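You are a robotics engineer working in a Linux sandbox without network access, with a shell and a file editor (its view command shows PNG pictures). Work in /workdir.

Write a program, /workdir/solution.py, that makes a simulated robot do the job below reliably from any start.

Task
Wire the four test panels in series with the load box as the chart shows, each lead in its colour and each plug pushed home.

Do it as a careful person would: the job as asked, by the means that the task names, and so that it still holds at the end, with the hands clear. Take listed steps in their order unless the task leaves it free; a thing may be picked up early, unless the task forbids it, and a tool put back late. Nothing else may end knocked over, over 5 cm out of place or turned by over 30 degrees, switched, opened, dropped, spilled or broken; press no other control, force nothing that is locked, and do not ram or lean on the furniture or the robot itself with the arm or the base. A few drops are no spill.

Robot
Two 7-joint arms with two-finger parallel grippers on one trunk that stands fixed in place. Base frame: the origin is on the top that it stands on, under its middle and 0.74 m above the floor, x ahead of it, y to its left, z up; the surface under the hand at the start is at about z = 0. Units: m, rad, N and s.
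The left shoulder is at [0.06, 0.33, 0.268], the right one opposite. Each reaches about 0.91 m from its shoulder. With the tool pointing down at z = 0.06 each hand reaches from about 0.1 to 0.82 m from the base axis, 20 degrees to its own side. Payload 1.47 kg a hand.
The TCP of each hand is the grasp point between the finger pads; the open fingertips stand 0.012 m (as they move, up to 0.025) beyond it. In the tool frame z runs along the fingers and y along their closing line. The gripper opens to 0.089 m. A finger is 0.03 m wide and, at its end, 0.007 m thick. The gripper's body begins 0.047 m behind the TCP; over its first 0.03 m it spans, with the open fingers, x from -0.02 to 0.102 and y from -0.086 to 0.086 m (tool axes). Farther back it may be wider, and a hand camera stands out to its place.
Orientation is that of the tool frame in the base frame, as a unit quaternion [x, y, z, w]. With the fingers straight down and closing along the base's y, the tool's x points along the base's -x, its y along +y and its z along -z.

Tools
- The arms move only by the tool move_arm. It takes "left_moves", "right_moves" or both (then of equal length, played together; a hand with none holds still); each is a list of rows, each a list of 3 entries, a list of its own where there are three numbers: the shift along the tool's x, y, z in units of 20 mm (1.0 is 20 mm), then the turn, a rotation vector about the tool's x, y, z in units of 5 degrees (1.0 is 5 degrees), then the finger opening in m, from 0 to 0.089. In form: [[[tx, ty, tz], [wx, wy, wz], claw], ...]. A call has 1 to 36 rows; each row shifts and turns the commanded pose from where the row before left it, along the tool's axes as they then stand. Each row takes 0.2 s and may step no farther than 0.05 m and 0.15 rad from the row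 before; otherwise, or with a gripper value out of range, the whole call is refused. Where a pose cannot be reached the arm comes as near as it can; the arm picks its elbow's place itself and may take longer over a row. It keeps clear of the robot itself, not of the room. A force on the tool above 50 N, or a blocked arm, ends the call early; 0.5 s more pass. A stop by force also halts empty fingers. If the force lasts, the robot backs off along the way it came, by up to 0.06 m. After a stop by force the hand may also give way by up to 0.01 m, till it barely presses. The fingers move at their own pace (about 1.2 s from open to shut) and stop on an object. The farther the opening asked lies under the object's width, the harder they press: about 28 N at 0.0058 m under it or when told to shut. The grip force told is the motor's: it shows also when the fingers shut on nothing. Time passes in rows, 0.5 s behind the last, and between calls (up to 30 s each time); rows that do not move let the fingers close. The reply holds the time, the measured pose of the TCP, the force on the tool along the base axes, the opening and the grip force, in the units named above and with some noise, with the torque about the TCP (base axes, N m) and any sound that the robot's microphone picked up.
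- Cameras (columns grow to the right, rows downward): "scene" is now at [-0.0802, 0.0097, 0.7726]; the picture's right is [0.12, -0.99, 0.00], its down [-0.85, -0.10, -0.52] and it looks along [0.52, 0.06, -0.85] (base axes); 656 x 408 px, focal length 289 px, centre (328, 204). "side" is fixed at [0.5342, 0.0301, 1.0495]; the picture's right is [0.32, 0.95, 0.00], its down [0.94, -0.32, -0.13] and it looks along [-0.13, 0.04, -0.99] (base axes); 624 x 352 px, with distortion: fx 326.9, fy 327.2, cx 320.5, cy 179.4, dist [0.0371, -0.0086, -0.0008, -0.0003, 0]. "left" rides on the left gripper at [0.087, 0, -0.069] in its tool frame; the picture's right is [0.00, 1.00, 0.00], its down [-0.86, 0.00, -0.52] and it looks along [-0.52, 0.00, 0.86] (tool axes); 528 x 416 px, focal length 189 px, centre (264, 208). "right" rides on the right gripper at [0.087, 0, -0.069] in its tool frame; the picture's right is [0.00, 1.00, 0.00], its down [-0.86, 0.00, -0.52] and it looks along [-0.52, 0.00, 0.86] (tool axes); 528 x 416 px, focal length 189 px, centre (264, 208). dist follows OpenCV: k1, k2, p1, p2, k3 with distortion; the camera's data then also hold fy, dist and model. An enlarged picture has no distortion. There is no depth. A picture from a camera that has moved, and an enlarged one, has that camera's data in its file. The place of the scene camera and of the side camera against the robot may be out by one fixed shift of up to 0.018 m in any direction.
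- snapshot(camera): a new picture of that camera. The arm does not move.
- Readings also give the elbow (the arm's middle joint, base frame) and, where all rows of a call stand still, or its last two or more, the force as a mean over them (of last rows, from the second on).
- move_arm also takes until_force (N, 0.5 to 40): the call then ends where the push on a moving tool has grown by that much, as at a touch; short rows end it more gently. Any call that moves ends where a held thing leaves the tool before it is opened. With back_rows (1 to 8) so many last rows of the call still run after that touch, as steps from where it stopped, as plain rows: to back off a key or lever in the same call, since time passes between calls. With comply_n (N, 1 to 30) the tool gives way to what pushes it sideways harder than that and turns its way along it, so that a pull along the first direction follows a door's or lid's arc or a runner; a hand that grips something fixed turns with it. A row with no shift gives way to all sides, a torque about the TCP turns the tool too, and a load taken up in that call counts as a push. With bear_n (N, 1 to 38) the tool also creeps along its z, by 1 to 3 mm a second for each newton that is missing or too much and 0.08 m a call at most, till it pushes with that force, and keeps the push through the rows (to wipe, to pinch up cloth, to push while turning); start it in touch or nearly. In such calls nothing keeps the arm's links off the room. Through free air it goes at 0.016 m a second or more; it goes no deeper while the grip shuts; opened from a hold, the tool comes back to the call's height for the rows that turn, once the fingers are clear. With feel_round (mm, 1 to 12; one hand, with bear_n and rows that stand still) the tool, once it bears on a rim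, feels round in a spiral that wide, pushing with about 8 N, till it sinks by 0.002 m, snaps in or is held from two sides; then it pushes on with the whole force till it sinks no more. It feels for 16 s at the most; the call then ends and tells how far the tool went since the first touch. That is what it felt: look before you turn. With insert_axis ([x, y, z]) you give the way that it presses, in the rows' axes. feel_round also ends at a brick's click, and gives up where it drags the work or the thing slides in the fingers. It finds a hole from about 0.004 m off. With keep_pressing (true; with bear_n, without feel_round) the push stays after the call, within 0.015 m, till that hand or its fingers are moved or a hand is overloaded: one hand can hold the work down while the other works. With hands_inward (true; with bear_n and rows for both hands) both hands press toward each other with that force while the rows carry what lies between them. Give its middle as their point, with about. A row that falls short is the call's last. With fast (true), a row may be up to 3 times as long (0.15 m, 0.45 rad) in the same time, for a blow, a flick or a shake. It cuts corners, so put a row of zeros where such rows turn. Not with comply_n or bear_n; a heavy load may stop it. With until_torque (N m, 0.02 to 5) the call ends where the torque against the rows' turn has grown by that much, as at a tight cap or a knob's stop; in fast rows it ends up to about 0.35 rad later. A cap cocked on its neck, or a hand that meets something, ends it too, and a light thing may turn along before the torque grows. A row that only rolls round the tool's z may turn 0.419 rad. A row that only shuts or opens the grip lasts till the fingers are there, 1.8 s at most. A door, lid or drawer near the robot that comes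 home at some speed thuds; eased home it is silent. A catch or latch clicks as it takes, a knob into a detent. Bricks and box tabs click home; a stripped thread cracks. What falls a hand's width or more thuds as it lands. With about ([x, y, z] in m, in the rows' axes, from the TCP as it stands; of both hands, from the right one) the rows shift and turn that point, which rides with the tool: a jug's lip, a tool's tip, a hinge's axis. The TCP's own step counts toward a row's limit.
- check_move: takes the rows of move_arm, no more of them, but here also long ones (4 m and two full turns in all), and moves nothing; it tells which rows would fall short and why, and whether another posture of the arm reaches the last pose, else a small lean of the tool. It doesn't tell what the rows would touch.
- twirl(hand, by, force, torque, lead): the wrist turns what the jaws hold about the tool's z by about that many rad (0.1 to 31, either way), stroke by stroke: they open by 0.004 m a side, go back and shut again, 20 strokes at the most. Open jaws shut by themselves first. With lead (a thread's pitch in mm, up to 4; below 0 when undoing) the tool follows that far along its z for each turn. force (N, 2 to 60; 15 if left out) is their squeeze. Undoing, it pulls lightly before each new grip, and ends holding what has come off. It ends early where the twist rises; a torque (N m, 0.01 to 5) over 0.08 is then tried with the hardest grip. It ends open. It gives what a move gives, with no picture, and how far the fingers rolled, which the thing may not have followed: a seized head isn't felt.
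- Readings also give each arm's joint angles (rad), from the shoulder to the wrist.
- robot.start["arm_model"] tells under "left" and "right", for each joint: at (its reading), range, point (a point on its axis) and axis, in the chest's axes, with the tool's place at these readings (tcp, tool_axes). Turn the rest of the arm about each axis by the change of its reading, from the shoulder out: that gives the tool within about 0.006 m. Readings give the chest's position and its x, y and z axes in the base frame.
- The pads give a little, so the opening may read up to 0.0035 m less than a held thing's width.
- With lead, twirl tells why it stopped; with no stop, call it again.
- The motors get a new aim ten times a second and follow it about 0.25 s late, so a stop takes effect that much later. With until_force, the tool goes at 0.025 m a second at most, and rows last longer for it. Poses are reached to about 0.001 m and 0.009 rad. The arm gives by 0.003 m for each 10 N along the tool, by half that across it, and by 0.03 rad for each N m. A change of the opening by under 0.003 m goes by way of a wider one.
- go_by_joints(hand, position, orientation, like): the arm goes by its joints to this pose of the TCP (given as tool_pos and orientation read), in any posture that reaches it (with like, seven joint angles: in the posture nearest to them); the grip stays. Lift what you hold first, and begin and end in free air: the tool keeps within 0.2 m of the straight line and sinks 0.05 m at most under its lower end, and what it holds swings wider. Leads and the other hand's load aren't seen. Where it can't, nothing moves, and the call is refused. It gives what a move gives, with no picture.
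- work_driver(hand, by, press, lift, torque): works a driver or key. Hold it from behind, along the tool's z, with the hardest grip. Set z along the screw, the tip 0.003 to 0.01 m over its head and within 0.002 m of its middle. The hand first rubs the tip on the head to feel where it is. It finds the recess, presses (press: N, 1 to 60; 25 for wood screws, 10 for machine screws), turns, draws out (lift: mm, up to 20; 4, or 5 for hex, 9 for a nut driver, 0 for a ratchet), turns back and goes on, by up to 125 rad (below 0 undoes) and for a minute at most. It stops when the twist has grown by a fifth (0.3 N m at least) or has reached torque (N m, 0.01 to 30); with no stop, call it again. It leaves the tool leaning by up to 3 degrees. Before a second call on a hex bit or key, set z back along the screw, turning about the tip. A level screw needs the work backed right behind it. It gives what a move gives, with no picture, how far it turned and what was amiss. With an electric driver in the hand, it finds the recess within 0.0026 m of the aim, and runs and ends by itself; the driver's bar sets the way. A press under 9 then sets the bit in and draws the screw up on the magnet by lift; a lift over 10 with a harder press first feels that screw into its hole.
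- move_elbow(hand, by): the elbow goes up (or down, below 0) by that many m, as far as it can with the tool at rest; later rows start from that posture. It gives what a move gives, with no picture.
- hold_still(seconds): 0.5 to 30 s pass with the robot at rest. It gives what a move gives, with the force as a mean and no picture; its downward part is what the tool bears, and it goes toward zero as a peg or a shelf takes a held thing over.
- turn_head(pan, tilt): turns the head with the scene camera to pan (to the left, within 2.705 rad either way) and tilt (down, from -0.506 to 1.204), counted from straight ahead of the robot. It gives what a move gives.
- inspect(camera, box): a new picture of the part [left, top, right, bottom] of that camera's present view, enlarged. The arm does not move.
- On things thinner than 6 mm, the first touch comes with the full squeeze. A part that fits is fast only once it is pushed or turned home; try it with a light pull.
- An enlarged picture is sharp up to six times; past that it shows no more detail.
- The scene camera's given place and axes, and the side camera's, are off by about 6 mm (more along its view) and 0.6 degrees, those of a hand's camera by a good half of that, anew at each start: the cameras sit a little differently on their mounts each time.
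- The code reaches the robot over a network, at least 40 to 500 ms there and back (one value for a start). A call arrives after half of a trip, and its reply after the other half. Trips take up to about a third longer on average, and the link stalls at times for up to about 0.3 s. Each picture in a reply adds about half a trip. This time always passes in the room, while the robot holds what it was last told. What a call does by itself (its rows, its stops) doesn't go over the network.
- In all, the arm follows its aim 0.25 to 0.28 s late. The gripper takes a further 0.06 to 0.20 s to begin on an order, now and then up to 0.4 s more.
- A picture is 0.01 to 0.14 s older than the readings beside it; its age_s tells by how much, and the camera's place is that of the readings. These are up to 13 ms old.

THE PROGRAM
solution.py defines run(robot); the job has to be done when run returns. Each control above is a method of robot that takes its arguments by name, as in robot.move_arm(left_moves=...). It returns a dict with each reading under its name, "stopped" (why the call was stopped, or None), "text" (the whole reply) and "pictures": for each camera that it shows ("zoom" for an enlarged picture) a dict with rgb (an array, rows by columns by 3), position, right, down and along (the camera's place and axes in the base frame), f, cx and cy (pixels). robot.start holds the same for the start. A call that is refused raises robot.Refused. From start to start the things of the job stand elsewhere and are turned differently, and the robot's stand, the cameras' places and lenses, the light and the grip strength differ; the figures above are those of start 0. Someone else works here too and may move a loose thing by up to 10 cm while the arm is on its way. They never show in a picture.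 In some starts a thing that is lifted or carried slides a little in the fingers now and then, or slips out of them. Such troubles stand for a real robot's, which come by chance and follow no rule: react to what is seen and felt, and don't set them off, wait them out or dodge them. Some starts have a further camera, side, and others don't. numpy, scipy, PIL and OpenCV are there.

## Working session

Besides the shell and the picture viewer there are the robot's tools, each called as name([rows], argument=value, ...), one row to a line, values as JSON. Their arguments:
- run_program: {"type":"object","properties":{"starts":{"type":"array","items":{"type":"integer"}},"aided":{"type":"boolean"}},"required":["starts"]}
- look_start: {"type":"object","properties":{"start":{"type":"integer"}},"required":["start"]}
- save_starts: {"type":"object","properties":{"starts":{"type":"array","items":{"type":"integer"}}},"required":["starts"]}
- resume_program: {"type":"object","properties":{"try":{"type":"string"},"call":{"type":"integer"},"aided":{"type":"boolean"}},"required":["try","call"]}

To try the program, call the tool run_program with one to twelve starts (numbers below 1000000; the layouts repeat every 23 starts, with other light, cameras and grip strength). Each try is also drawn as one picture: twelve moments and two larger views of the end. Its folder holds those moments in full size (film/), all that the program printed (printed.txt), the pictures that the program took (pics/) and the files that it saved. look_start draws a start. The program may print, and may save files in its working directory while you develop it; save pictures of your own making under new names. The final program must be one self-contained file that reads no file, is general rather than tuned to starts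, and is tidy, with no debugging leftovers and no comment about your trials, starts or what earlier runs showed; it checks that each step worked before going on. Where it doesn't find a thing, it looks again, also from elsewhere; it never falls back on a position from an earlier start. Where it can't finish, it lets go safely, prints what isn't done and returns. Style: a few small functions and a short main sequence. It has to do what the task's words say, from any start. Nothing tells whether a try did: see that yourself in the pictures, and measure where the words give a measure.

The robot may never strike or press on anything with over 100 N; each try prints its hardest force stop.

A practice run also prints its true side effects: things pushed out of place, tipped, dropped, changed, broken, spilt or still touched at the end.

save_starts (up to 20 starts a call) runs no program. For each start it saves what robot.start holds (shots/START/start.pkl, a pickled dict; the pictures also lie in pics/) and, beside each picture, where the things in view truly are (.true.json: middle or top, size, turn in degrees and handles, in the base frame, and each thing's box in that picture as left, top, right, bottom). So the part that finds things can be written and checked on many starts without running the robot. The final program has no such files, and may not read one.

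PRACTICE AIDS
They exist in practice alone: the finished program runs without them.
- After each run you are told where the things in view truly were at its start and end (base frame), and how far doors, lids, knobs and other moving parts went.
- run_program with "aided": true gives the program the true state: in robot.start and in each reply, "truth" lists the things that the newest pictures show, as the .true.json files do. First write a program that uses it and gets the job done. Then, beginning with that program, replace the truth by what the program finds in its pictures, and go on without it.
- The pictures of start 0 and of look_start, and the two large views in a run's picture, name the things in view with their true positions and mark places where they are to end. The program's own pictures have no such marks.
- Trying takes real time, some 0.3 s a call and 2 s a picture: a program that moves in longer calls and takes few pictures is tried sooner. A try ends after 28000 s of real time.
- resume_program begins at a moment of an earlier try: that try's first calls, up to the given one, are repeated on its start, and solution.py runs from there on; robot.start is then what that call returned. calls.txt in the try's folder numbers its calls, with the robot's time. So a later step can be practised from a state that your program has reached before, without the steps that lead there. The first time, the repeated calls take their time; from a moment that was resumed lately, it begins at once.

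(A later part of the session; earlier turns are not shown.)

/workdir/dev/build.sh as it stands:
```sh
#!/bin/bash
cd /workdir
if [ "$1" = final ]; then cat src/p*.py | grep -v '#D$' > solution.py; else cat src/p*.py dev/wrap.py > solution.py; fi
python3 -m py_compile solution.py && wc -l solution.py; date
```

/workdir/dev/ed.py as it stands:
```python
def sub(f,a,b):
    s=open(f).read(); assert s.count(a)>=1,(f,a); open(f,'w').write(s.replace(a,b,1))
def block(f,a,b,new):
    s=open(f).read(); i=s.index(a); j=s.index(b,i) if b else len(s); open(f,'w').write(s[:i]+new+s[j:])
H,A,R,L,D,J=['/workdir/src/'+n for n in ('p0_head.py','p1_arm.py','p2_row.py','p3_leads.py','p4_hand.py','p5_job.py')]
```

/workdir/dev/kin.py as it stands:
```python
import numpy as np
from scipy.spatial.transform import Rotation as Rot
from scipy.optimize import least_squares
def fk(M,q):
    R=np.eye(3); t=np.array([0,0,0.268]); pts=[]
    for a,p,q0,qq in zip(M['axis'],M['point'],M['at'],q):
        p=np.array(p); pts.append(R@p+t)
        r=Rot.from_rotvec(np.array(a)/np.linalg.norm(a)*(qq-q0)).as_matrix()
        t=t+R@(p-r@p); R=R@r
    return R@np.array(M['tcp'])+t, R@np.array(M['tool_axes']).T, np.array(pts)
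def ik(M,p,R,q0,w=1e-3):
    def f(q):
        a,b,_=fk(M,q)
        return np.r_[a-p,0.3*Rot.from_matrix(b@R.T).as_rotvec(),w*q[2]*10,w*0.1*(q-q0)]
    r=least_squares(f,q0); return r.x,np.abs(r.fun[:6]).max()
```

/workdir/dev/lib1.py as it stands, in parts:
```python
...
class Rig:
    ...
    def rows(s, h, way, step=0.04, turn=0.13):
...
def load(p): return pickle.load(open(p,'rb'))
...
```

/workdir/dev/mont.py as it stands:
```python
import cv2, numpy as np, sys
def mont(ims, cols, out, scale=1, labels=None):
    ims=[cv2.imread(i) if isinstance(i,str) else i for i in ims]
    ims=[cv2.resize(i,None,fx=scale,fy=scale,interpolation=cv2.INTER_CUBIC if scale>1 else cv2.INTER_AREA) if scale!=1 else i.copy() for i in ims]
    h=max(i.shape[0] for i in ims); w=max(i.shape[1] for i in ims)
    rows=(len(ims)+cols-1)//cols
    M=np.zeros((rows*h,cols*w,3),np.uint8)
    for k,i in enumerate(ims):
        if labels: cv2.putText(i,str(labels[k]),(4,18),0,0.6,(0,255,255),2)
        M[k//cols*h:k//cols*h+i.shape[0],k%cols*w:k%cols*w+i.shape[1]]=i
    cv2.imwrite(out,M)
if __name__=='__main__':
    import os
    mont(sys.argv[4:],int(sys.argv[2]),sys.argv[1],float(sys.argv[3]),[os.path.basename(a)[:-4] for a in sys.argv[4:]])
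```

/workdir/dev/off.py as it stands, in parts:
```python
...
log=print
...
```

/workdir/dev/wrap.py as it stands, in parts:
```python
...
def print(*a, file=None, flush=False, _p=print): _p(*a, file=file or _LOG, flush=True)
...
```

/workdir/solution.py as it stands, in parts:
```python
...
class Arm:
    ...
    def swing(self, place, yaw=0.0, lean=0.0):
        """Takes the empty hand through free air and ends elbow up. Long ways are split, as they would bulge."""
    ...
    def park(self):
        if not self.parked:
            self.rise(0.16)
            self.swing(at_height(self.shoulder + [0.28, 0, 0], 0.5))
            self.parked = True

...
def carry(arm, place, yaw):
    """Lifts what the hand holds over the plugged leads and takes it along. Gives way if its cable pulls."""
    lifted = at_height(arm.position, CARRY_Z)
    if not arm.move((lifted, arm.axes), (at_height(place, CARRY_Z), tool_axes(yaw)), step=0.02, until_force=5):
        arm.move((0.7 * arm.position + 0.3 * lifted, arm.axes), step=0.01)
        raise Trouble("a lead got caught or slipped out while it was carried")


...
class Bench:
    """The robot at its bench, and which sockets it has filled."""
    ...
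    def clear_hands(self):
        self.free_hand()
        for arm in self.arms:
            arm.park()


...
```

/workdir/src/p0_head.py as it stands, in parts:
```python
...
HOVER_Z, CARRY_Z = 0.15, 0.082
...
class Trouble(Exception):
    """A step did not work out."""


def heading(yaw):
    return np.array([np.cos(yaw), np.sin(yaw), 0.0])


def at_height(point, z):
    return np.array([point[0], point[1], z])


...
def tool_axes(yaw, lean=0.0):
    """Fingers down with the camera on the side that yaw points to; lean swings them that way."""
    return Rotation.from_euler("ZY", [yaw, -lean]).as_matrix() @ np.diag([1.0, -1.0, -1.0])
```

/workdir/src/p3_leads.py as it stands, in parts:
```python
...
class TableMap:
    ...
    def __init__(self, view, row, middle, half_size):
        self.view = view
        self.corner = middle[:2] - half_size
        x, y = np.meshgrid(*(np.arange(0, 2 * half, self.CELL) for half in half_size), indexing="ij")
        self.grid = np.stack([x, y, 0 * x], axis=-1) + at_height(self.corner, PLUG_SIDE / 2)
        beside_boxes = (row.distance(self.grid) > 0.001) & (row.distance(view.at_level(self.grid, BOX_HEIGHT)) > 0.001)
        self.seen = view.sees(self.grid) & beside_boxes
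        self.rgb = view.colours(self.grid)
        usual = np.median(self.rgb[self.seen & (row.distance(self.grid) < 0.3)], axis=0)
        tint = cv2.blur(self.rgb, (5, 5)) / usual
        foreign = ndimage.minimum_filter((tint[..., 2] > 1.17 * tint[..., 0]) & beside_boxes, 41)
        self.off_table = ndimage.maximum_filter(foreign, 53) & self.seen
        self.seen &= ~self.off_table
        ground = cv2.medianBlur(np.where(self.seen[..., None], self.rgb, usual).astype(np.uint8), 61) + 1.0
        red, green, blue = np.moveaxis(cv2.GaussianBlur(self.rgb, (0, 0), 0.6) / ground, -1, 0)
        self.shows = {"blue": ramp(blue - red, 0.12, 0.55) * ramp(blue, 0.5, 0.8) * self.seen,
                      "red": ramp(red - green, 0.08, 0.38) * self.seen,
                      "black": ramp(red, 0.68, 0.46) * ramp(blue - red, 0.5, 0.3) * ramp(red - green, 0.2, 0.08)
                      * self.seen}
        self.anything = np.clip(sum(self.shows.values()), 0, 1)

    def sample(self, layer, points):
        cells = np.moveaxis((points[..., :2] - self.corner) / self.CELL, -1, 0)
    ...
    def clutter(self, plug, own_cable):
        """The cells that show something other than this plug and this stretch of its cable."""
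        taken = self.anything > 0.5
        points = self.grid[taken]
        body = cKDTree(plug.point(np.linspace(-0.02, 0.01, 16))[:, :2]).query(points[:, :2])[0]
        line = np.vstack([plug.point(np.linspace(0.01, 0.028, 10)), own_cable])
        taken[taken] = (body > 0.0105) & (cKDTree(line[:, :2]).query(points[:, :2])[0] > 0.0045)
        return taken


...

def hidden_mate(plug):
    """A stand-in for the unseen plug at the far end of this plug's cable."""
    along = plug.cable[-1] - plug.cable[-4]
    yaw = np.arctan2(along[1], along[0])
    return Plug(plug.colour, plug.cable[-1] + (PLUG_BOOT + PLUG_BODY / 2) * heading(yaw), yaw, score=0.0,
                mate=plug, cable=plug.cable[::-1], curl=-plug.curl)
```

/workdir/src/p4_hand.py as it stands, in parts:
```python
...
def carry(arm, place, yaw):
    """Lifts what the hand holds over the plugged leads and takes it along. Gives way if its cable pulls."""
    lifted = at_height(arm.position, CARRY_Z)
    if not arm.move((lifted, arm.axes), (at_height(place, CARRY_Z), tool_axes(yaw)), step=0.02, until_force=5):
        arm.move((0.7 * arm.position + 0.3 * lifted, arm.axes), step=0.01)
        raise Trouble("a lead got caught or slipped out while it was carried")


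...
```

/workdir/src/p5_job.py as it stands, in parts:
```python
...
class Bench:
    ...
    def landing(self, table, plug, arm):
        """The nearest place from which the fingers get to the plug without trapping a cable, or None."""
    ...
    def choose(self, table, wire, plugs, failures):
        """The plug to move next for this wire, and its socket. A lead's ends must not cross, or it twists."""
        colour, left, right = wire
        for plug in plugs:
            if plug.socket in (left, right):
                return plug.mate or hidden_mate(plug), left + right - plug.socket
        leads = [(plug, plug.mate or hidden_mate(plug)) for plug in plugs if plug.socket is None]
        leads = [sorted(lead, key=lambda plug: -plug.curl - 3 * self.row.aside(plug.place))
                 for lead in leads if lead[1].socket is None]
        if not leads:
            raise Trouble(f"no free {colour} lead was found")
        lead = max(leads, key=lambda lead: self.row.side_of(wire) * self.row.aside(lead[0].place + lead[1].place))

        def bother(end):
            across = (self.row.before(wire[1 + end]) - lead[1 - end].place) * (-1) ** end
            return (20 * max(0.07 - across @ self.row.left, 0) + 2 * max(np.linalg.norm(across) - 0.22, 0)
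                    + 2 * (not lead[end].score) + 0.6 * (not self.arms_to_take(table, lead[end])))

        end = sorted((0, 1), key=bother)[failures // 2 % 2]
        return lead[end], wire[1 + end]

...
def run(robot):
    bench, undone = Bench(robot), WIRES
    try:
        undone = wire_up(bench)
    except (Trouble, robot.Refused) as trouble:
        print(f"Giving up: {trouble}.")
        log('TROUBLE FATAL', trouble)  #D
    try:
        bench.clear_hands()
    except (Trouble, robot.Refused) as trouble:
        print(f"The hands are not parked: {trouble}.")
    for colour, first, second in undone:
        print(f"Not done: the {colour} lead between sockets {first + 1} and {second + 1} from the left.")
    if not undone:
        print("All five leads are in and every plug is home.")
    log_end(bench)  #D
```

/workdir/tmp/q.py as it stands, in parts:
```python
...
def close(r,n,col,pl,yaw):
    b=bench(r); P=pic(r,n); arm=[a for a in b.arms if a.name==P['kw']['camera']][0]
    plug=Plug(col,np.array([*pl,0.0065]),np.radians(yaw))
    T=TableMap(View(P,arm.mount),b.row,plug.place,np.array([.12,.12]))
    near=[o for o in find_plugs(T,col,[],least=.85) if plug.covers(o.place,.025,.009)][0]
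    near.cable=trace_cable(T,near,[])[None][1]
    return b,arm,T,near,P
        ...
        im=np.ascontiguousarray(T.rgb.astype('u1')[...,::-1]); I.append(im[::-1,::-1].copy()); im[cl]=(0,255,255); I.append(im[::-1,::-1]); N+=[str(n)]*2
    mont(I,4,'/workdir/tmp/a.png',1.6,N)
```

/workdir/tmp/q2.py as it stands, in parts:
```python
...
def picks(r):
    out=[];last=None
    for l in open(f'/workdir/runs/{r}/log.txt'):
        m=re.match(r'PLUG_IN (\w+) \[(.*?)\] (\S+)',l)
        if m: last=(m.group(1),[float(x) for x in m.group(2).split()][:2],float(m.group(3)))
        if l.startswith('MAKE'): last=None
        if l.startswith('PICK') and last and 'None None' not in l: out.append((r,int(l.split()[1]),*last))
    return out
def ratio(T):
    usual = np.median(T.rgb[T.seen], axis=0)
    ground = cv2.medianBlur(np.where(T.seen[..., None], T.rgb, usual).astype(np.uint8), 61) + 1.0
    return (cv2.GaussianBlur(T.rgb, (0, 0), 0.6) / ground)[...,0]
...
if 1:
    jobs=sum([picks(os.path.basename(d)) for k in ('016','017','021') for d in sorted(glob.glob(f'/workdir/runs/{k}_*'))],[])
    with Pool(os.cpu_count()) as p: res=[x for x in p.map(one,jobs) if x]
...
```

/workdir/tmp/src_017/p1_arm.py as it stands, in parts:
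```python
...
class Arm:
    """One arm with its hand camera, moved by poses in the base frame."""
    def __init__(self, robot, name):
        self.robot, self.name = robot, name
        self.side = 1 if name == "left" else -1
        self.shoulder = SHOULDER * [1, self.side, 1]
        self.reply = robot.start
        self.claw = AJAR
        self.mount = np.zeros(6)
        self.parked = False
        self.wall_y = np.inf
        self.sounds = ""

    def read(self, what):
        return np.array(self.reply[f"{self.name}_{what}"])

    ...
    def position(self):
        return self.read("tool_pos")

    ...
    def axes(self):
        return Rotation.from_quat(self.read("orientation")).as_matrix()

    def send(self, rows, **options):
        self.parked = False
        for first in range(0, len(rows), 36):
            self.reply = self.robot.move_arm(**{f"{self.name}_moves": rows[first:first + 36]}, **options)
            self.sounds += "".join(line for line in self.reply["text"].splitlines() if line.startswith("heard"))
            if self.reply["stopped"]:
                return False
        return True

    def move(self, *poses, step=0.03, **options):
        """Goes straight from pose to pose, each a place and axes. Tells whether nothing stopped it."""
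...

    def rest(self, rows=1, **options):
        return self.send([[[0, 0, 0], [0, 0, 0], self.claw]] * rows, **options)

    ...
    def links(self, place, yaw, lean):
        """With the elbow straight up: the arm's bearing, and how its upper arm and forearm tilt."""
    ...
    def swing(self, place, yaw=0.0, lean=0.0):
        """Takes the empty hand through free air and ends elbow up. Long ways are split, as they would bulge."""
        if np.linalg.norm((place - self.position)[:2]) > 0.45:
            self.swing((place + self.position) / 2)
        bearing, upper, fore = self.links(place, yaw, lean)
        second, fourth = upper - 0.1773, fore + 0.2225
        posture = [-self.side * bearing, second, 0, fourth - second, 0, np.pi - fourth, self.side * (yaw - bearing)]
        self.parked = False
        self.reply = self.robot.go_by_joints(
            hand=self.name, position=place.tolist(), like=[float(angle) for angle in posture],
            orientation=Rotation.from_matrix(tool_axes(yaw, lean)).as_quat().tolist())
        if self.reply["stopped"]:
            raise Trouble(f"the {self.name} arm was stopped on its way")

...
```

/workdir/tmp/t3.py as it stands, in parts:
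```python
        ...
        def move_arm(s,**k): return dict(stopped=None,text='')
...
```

```bash
cd /workdir && ls shots | head -3 && cat > tmp/q3.py <<'E'
exec(open('/workdir/dev/off.py').read())
from kin import fk
S=pickle.load(open(sorted(glob.glob('/workdir/shots/*/start.pkl'))[0],'rb')); M=S['arm_model']['left']; print(M['range'])
class FR: start=S
a=Arm(FR,'left'); rg=np.array(M['range'])
for z in (.026,.05,.082,.15):
    out=[]
    for own in (.25,.24,.23,.225,.215,.2,.19,.18,.166):
        p=np.array([.06+own,.33,z]); b,u,f=a.links(p,0,0); q0=np.array([0,u-.1773,0,f+.2225-u+.1773,0,np.pi-f-.2225,0]); q4=q0[3]
        q0[2]=0.05; q0=np.clip(q0,rg[:,0]+.021,rg[:,1]-.021); R=tool_axes(0)
        def g(q):
            x,y,_=fk(M,q); return np.r_[x-p,.3*Rotation.from_matrix(y@R.T).as_rotvec(),1e-3*q[2],1e-3*q[0]]
        r=least_squares(g,q0,bounds=(rg[:,0]+.02,rg[:,1]-.02)); out.append(f"{own}: q4 {q4:.2f} dy {abs(fk(M,r.x)[2][3][1]-.33):.3f} e{np.abs(r.fun[:3]).max()*1000:.0f}")
    print(z,' | '.join(out))
E
python3 tmp/q3.py; python3 - <<'E'
import glob,re,numpy as np
R=[]
for d in glob.glob('/workdir/runs/0[12]*_*/log.txt'):
    for l in open(d):
        m=re.match(r'(\d+) (\S+) ([LR]) t=\S+ \[(.*?)\] yaw (\S+).* ey (\S+)',l)
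        if m:
            s=1 if m.group(3)=='L' else -1; p=np.array(eval(m.group(4))); own=np.hypot(p[0]-.06,s*p[1]-.33)
            if own<.235 and p[2]<.16: R.append((d.split('/')[-2],int(m.group(1)),m.group(3),round(own,3),round(np.degrees(np.arctan2(s*p[1]-.33,p[0]-.06))),p[2],s*float(m.group(6)),m.group(2)[-30:]))
import collections
G=collections.defaultdict(list)
for r in R: G[r[0],r[2]].append(r)
for k,v in sorted(G.items()): print(len(v),*max(v,key=lambda r:r[6]),'| min own',min(r[3] for r in v))
E
```

```text
0
1
10
[[-3.05433, 3.05433], [-2.02458, 2.05949], [-3.05433, 3.05433], [-0.05236, 3.15905], [-3.05433, 3.05433], [-1.65806, 3.10669], [-3.05433, 3.05433]]
0.026 0.25: q4 3.02 dy 0.000 e0 | 0.24: q4 3.06 dy 0.000 e0 | 0.23: q4 3.09 dy 0.000 e0 | 0.225: q4 3.11 dy 0.000 e0 | 0.215: q4 3.14 dy 0.016 e0 | 0.2: q4 3.19 dy 0.103 e0 | 0.19: q4 3.23 dy 0.166 e0 | 0.18: q4 3.26 dy 0.248 e1 | 0.166: q4 3.32 dy 0.244 e9
0.05 0.25: q4 3.02 dy 0.000 e0 | 0.24: q4 3.05 dy 0.000 e0 | 0.23: q4 3.08 dy 0.000 e0 | 0.225: q4 3.10 dy 0.000 e0 | 0.215: q4 3.13 dy 0.000 e0 | 0.2: q4 3.18 dy 0.112 e0 | 0.19: q4 3.22 dy 0.177 e0 | 0.18: q4 3.25 dy 0.241 e0 | 0.166: q4 3.30 dy 0.235 e5
0.082 0.25: q4 2.99 dy 0.000 e0 | 0.24: q4 3.02 dy 0.000 e0 | 0.23: q4 3.05 dy 0.000 e0 | 0.225: q4 3.07 dy 0.000 e0 | 0.215: q4 3.10 dy 0.000 e0 | 0.2: q4 3.14 dy 0.045 e0 | 0.19: q4 3.18 dy 0.129 e0 | 0.18: q4 3.21 dy 0.190 e0 | 0.166: q4 3.25 dy 0.244 e0
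0.15 0.25: q4 2.88 dy 0.000 e0 | 0.24: q4 2.91 dy 0.000 e0 | 0.23: q4 2.93 dy 0.000 e0 | 0.225: q4 2.95 dy 0.000 e0 | 0.215: q4 2.97 dy 0.000 e0 | 0.2: q4 3.01 dy 0.000 e0 | 0.19: q4 3.03 dy 0.000 e0 | 0.18: q4 3.05 dy 0.000 e0 | 0.166: q4 3.08 dy 0.000 e0
10 010_start2 14 L 0.23 -40 0.1468 0.4381 measure_row>swing | min own 0.195
13 010_start2 307 R 0.232 -30 0.1503 0.4175 ire>advance>plug_in>pick>swing | min own 0.194
1 010_start9 462 L 0.217 -13 0.0311 0.3472 ce>plug_in>pick>grip_plug>move | min own 0.217
8 012_start15 289 R 0.231 -54 0.1499 0.4732 g_in>draw_out>grip_cable>swing | min own 0.231
5 012_start17 46 R 0.234 10 0.0276 0.3227 t>make_way>pick>grip_plug>move | min own 0.232
5 012_start19 68 L 0.234 -23 0.1502 0.4007 st>lay_wire>plug_in>pick>swing | min own 0.233
1 012_start9 40 L 0.218 -13 0.0319 0.3477 t>make_way>pick>grip_plug>move | min own 0.218
5 014_start24 37 R 0.23 -20 0.1497 0.3931 up>persist>make_way>pick>swing | min own 0.229
1 014_start26 202 L 0.234 -7 0.0307 0.3331 re>plug_in>pick>grip_plug>move | min own 0.234
5 014_start28 194 L 0.218 24 0.0275 0.328 aw_out>put_aside>lay_down>move | min own 0.21
7 014_start33 78 L 0.174 -29 0.0316 0.6202 re>plug_in>pick>grip_plug>move | min own 0.174
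5 014_start38 71 R 0.19 -17 0.0308 0.5336 t>make_way>pick>grip_plug>move | min own 0.19
13 014_start40 148 R 0.222 -27 0.1498 0.4144 st>lay_wire>plug_in>pick>swing | min own 0.22
14 014_start71 278 L 0.214 -26 0.15 0.4149 wire>see_home>looks_home>swing | min own 0.196
3 014_start71 288 R 0.213 -24 0.1496 0.4152 wire>see_home>looks_home>swing | min own 0.196
3 016_start117 48 L 0.23 -23 0.0807 0.3857 st>lay_wire>plug_in>carry>move | min own 0.227
3 016_start117 289 R 0.212 -24 0.1498 0.4176 wire>see_home>looks_home>swing | min own 0.195
2 016_start120 198 L 0.234 -35 0.15 0.3878 side>lay_down>let_go>rise>move | min own 0.234
2 016_start125 128 L 0.23 -9 0.0322 0.3411 re>plug_in>pick>grip_plug>move | min own 0.23
10 016_start130 353 R 0.207 -24 0.1501 0.4154 g_in>draw_out>grip_cable>swing | min own 0.206
10 016_start132 138 R 0.222 -27 0.1499 0.4129 st>lay_wire>plug_in>pick>swing | min own 0.22
5 017_start116 37 R 0.23 -20 0.1504 0.3895 up>persist>make_way>pick>swing | min own 0.23
1 017_start118 203 L 0.234 -8 0.0315 0.3339 re>plug_in>pick>grip_plug>move | min own 0.234
1 017_start129 236 L 0.233 -6 0.0309 0.3328 re>plug_in>pick>grip_plug>move | min own 0.233
1 017_start134 75 L 0.235 -24 0.1499 0.4011 st>lay_wire>plug_in>pick>swing | min own 0.235
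10 017_start153 318 R 0.196 -17 0.1496 0.5324 side>lay_down>let_go>rise>move | min own 0.196
2 020_start125 128 L 0.23 3 0.0319 0.3279 re>plug_in>pick>grip_plug>move | min own 0.23
10 020_start132 165 R 0.222 -26 0.1506 0.4132 st>lay_wire>plug_in>pick>swing | min own 0.221
51 021_start140 219 L 0.166 14 0.0786 0.4988 >draw_out>put_aside>carry>move | min own 0.141
5 021_start140 322 R 0.212 -24 0.1501 0.4158 re>see_home>standing_out>swing | min own 0.195
1 021_start147 38 L 0.229 -13 0.0314 0.3414 t>make_way>pick>grip_plug>move | min own 0.229
2 021_start148 131 L 0.232 -9 0.0322 0.3429 re>plug_in>pick>grip_plug>move | min own 0.232
11 021_start155 142 R 0.222 -27 0.1496 0.4128 st>lay_wire>plug_in>pick>swing | min own 0.22
3 021_start157 80 L 0.234 -24 0.0719 0.3761 _in>pick>grip_plug>settle>move | min own 0.233
```

```bash
cd /workdir && cp -r src tmp/src_021 && python3 - <<'E'
exec(open('/workdir/dev/ed.py').read())
sub(H,'''    """A step did not work out."""
''','''    """A step did not work out."""


class Stuck(Exception):
    """Trying again would do harm."""
''')
sub(A,'''        self.sounds = ""

''','''        self.sounds = ""
        self.blocks = 0

''')
sub(A,'''    def send(self, rows, **options):
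        self.parked = False
        for first in range(0, len(rows), 36):
            self.reply = self.robot.move_arm(**{f"{self.name}_moves": rows[first:first + 36]}, **options)
            self.sounds += "".join(line for line in self.reply["text"].splitlines() if line.startswith("heard"))
            if self.reply["stopped"]:
                return False
        return True
''','''    def note(self, reply):
        """Takes in the reply to a move. Tells whether nothing stopped that."""
        self.reply, self.parked = reply, False
        self.sounds += "".join(line for line in reply["text"].splitlines() if line.startswith("heard"))
        if "arm was blocked" in reply["text"]:
            self.blocks += 1
            print(f"The {self.name} arm was blocked.")
            if self.blocks > 2:
                raise Stuck(f"the {self.name} arm keeps meeting something")
        return not reply["stopped"]

    def send(self, rows, **options):
        return all(self.note(self.robot.move_arm(**{f"{self.name}_moves": rows[first:first + 36]}, **options))
                   for first in range(0, len(rows), 36))
''')
sub(A,'''    def rest(self, rows=1''','''    def way_to(self, place, axes):
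        """Level poses that lead to this one, bowed outward where the straight way passes close to a shoulder."""
        places = np.linspace(at_height(self.position, place[2]), place, 7)
        for sign, room in ((-1, 0.19), (1, 0.24)):
            shoulder = at_height(self.shoulder * [1, sign, 1], place[2])
            spans = np.linalg.norm(places - shoulder, axis=1)
            places = shoulder + (places - shoulder) * np.maximum(min(spans[0], spans[-1], room) / spans, 1)[:, None]
        turns = np.linspace(np.zeros(3), Rotation.from_matrix(self.axes.T @ axes).as_rotvec(), 7)
        return list(zip(places, self.axes @ Rotation.from_rotvec(turns).as_matrix()))

    def rest(self, rows=1''')
sub(A,'''        self.parked = False
        self.reply = self.robot.go_by_joints(
            hand=self.name, position=place.tolist(), like=[float(angle) for angle in posture],
            orientation=Rotation.from_matrix(tool_axes(yaw, lean)).as_quat().tolist())
        if self.reply["stopped"]:
''','''        reply = self.robot.go_by_joints(
            hand=self.name, position=place.tolist(), like=[float(angle) for angle in posture],
            orientation=Rotation.from_matrix(tool_axes(yaw, lean)).as_quat().tolist())
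        if not self.note(reply):
''')
sub(D,'''    lifted = at_height(arm.position, CARRY_Z)
    if not arm.move((lifted, arm.axes), (at_height(place, CARRY_Z), tool_axes(yaw)), step=0.02, until_force=5):
        arm.move((0.7 * arm.position + 0.3 * lifted, arm.axes), step=0.01)
''','''    lifted = at_height(arm.position, CARRY_Z)
    if not arm.move(*arm.way_to(at_height(place, CARRY_Z), tool_axes(yaw)), step=0.02, until_force=5):
        arm.move(*arm.way_to(at_height(lifted, arm.position[2]), arm.axes)[:3], step=0.01)
''')
sub(L,'''        self.anything = np.clip(sum(self.shows.values()), 0, 1)
''','''        self.anything = np.clip(sum(self.shows.values()), 0, 1)
        self.shade = (self.shows["black"] > 0.25) & (red > 0.34)
''')
sub(L,'''other than this plug and this stretch of its cable."""
        taken = self.anything > 0.5
        points = self.grid[taken]
''','''other than this plug, this stretch of its cable and their shadows."""
        taken = self.anything > 0.5
        points, shadow = self.grid[taken], 0.005 * self.shade[taken]
''')
sub(L,'''(body > 0.0105) & (cKDTree(line[:, :2]).query(points[:, :2])[0] > 0.0045)''','''(body > 0.0105 + shadow) & (cKDTree(line[:, :2]).query(points[:, :2])[0] > 0.0045 + shadow)''')
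sub(L,'''def hidden_mate(plug):
    """A stand-in for the unseen plug at the far end of this plug's cable."""
    along = plug.cable[-1] - plug.cable[-4]
''','''def likely_mate(plug, plugs, failures):
    """The plug at the cable's other end. If unknown, by turns a stand-in where the cable ends or a stray plug."""
    strays = [other for other in plugs if other is not plug and other.socket is None and other.mate is None]
    if plug.mate or (strays and failures % 2):
        return plug.mate or strays[0]
    along = plug.cable[-1] - plug.cable[-4]
''')
sub(J,'return plug.mate or hidden_mate(plug), left','return likely_mate(plug, plugs, failures), left')
sub(J,'[(plug, plug.mate or hidden_mate(plug)) for','[(plug, likely_mate(plug, plugs, failures)) for')
sub(J,'''    except (Trouble, robot.Refused) as trouble:
        print(f"Giving''','''    except (Trouble, Stuck, robot.Refused) as trouble:
        print(f"Giving''')
sub(J,'''    except (Trouble, robot.Refused) as trouble:
        print(f"The hands''','''    except (Trouble, Stuck, robot.Refused) as trouble:
        print(f"The hands''')
E
cat > tmp/q4.py <<'E'
exec(open('/workdir/tmp/q2.py').read().split('def ratio')[0])
def one(a):
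    try: b,arm,T,near,P=close(*a)
    except IndexError: return None
    new=b.landing(T,near,arm); cl=T.clutter(near,near.cable[:25]); T.shade[:]=0; old=b.landing(T,near,arm); cl0=T.clutter(near,near.cable[:25])
    f=lambda l: l and (round(l.ahead*1000),round(l.left*1000),round(l.draw_back*1000))
    im=np.ascontiguousarray(T.rgb.astype('u1')[...,::-1]); im[cl0&~cl]=(0,255,255)
    return a[0][4:].replace('start','')+':%d'%a[1],f(old),f(new),im[::-1,::-1][75:165,85:155]
jobs=sum([picks(os.path.basename(d)) for k in ('016','017','021') for d in sorted(glob.glob(f'/workdir/runs/{k}_*'))],[])
with Pool(2) as p: res=[x for x in p.map(one,jobs) if x]
import collections
print(collections.Counter((x[1],x[2]) for x in res if x[1]!=x[2])); print(collections.Counter(x[2] for x in res))
D=[x for x in res if x[1]!=x[2]]
mont([x[3] for x in D],12,'/workdir/tmp/a.png',1.8,[x[0] for x in D])
E
python3 tmp/q4.py
```

```text
Counter({((0, 0, 25), (0, 0, 0)): 44, (None, (0, 0, 0)): 13, ((-12, 0, 37), (0, 0, 0)): 10, ((-16, 0, 41), (0, 0, 0)): 9, ((-4, 0, 29), (0, 0, 0)): 6, ((-8, 0, 33), (0, 0, 0)): 5, ((0, -15, 25), (0, 0, 0)): 3, ((0, -15, 0), (0, 0, 0)): 2, ((-12, 5, 37), (0, 0, 0)): 1, ((-20, 0, 45), (0, 5, 0)): 1, ((-20, 0, 45), (0, 0, 0)): 1, ((-16, 0, 41), (0, 0, 25)): 1, ((-16, 0, 41), (0, 5, 0)): 1, ((0, 15, 25), (-28, 0, 53)): 1})
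Counter({(0, 0, 0): 340, (0, 0, 25): 7, (0, -15, 25): 4, (0, 15, 25): 3, (0, 15, 0): 3, (0, -10, 0): 3, (-28, 0, 53): 2, (16, 0, 0): 2, (-8, 0, 33): 2, (12, 0, 0): 2, (0, 5, 0): 2, (-12, 0, 37): 1, (-4, -5, 29): 1, (-4, 0, 29): 1, (0, -5, 0): 1, (0, 10, 25): 1})
```

View /workdir/tmp/a.png

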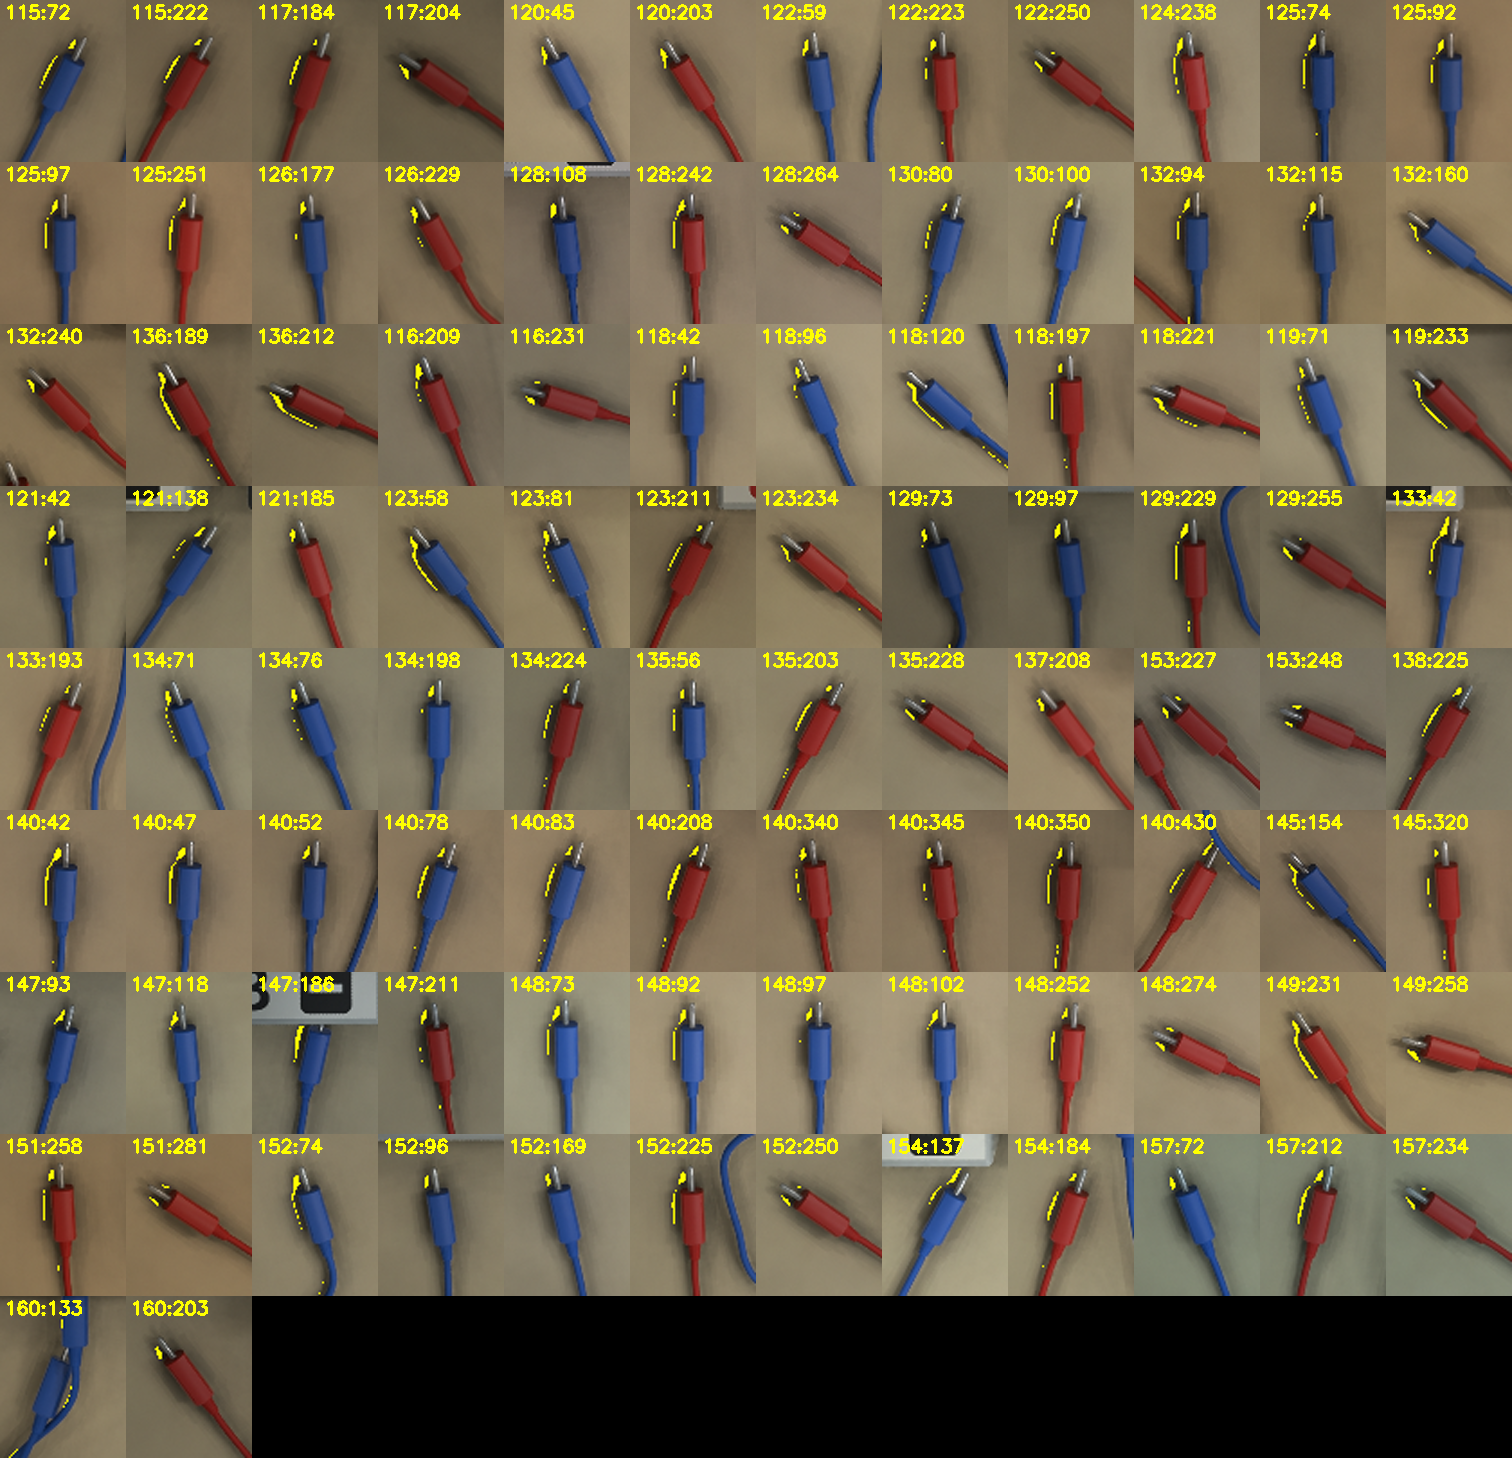

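```bash
cd /workdir && grep -c 'arm was blocked' runs/0[12]*/log.txt | grep -v ':0'; cat src/p*.py > solution.py && cat >> solution.py <<'E'
def run(robot):
    b = Bench(robot); b.clear_hands(); a = b.arm
    for goal in ([0.2, 0.15], [0.12, -0.05]):
        p = np.array([0.2317, 0.4816, 0.15])
        a.swing(p, -0.1); a.move((at_height(p, 0.04), a.axes))
        way = a.way_to(np.array([*goal, CARRY_Z]), tool_axes(0.3))
        log([w[0] for w in way])
        carry(a, np.array([*goal, 0]), 0.3)
        a.move(*a.way_to(at_height(p, a.position[2]), a.axes)[:3], step=0.01)
        a.park()
    a.swing(np.array([0.25, 0.1, 0.15])); carry(a, np.array([0.25, 0.1, 0]), 0.0); a.park()
E
cat dev/wrap.py >> solution.py
```

```text
runs/010_start11/log.txt:17
runs/012_start17/log.txt:1
runs/014_start80/log.txt:1
runs/021_start140/log.txt:29
```

run_program(starts=[140])

```text
start 140: the program ran to its end; ended at 91 s after 20 calls; force stops 0; side effects: none; picture: runs/022_start140/film.png
truly, at the start (base frame, m): red lead middle [0.221, 0.425, 0.003]; red plug middle [0.35, 0.445, 0.007], turned -108.0 degrees; red plug middle [0.312, 0.332, 0.007], turned -108.0 degrees; blue lead middle [0.159, 0.163, 0.003]; blue plug middle [0.279, 0.216, 0.007], turned -93.0 degrees; blue plug middle [0.272, 0.096, 0.007], turned -93.0 degrees; blue lead middle [0.177, 0.024, 0.003]; blue plug middle [0.306, 0.049, 0.007], turned -106.0 degrees; blue plug middle [0.27, -0.066, 0.007], turned -101.0 degrees; blue lead middle [0.153, -0.079, 0.004]; blue plug middle [0.255, 0.0, 0.007], turned -81.0 degrees; blue plug middle [0.279, -0.119, 0.007], turned -79.0 degrees; black lead middle [0.24, -0.436, 0.003]; black plug middle [0.321, -0.333, 0.007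], turned -65.0 degrees; black plug middle [0.37, -0.442, 0.007], turned -65.0 degrees
truly, at the end (base frame, m): red lead middle [0.221, 0.425, 0.003]; red plug middle [0.35, 0.445, 0.007], turned -108.0 degrees; red plug middle [0.312, 0.332, 0.007], turned -108.0 degrees; blue lead middle [0.159, 0.163, 0.003]; blue plug middle [0.279, 0.216, 0.007], turned -93.0 degrees; blue plug middle [0.272, 0.096, 0.007], turned -93.0 degrees; blue lead middle [0.177, 0.024, 0.003]; blue plug middle [0.306, 0.049, 0.007], turned -106.0 degrees; blue plug middle [0.27, -0.066, 0.007], turned -101.0 degrees; blue lead middle [0.153, -0.079, 0.004]; blue plug middle [0.255, 0.0, 0.007], turned -81.0 degrees; blue plug middle [0.279, -0.119, 0.007], turned -79.0 degrees; black lead middle [0.24, -0.436, 0.003]; black plug middle [0.321, -0.333, 0.007], turned -65.0 degrees; black plug middle [0.37, -0.442, 0.007], turned -65.0 degrees
```

```bash
cd /workdir && cut -c1-330 runs/022_start140/log.txt; dev/build.sh
```

```text
1 __init__>set_claw>rest><genexpr> L t=1.7 [0.4254, 0.1823, 0.282] yaw -179.9 F [-0.1, -0.4, 1.0] w 0.0246 ey 0.3635  
2 __init__>set_claw>rest><genexpr> R t=3.7 [0.4183, -0.1979, 0.3176] yaw 180.0 F [0.3, -0.3, -0.6] w 0.0245 ey -0.4562  
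3 clear_hands>park>swing L t=7.8 [0.34, 0.3301, 0.5004] yaw -0.2 F [1.4, -0.1, 0.5] w 0.0246 ey 0.3253  
4 clear_hands>park>swing R t=11.5 [0.3405, -0.3299, 0.5002] yaw 0.0 F [0.6, 0.8, 0.5] w 0.0245 ey -0.332  
5 swing L t=13.9 [0.2317, 0.4818, 0.15] yaw -5.8 F [-0.6, 0.4, -0.1] w 0.0246 ey 0.2077  
6 move><genexpr> L t=15.6 [0.2309, 0.4815, 0.0377] yaw -5.7 F [-0.2, -1.1, 0.7] w 0.0246 ey 0.2842  
[array([0.2309, 0.4815, 0.082 ]), array([0.2572, 0.4445, 0.082 ]), array([0.2809, 0.3864, 0.082 ]), array([0.2871, 0.3092, 0.082 ]), array([0.267 , 0.2343, 0.082 ]), array([0.2329, 0.1814, 0.082 ]), array([0.2  , 0.15 , 0.082])]
7 carry>move><genexpr> L t=33.1 [0.1991, 0.151, 0.0828] yaw 17.0 F [-0.2, -0.3, -0.1] w 0.0246 ey 0.3482 {'until_force': 5} 
8 move><genexpr> L t=36.5 [0.2674, 0.2354, 0.0824] yaw 17.0 F [0.1, -0.9, -0.1] w 0.0246 ey 0.3048  
9 park>rise>move><genexpr> L t=37.9 [0.2676, 0.2364, 0.1606] yaw 17.0 F [0.1, -0.6, 0.4] w 0.0246 ey 0.3005  
10 park>swing L t=40.3 [0.3401, 0.3303, 0.5001] yaw 0.0 F [0.1, 0.5, -0.5] w 0.0246 ey 0.3297  
11 swing L t=42.7 [0.2313, 0.4817, 0.1501] yaw -5.6 F [-0.6, 0.2, -0.6] w 0.0246 ey 0.211  
12 move><genexpr> L t=44.4 [0.2307, 0.4806, 0.0395] yaw -5.5 F [-0.6, -0.3, 0.3] w 0.0246 ey 0.2796  
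[array([0.2307, 0.4806, 0.082 ]), array([0.2707, 0.4161, 0.082 ]), array([0.2834, 0.2861, 0.082 ]), array([0.2214, 0.1695, 0.082 ]), array([0.158 , 0.1245, 0.082 ]), array([0.1384, 0.0384, 0.082 ]), array([ 0.12 , -0.05 ,  0.082])]
13 carry>move><genexpr> L t=71.0 [0.1165, -0.0473, 0.0815] yaw 16.8 F [0.2, -1.0, 0.1] w 0.0246 ey 0.2755 {'until_force': 5} 
14 move><genexpr> L t=75.9 [0.16, 0.1213, 0.0812] yaw 16.8 F [-0.2, 0.6, -0.7] w 0.0246 ey 0.3886  
15 park>rise>move><genexpr> L t=77.3 [0.1589, 0.1223, 0.1629] yaw 17.1 F [0.1, 0.6, 0.4] w 0.0246 ey 0.4145  
16 park>swing L t=79.8 [0.3404, 0.3303, 0.4999] yaw 0.1 F [0.2, -0.1, -0.2] w 0.0246 ey 0.3308  
17 swing L t=82.0 [0.2496, 0.1001, 0.1496] yaw 0.1 F [0.4, 0.2, 1.1] w 0.0246 ey 0.3965  
18 carry>move><genexpr> L t=86.7 [0.2504, 0.1004, 0.0829] yaw 0.1 F [0.2, -0.6, 0.6] w 0.0246 ey 0.3559 {'until_force': 5} 
19 park>rise>move><genexpr> L t=88.2 [0.2519, 0.0992, 0.1593] yaw 0.0 F [-0.4, -0.3, 0.0] w 0.0246 ey 0.4007  
20 park>swing L t=90.4 [0.3398, 0.3299, 0.5004] yaw -0.3 F [-0.2, -0.5, 0.2] w 0.0246 ey 0.3283  
real 73 cpu 1
1176 solution.py
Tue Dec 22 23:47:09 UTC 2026
```

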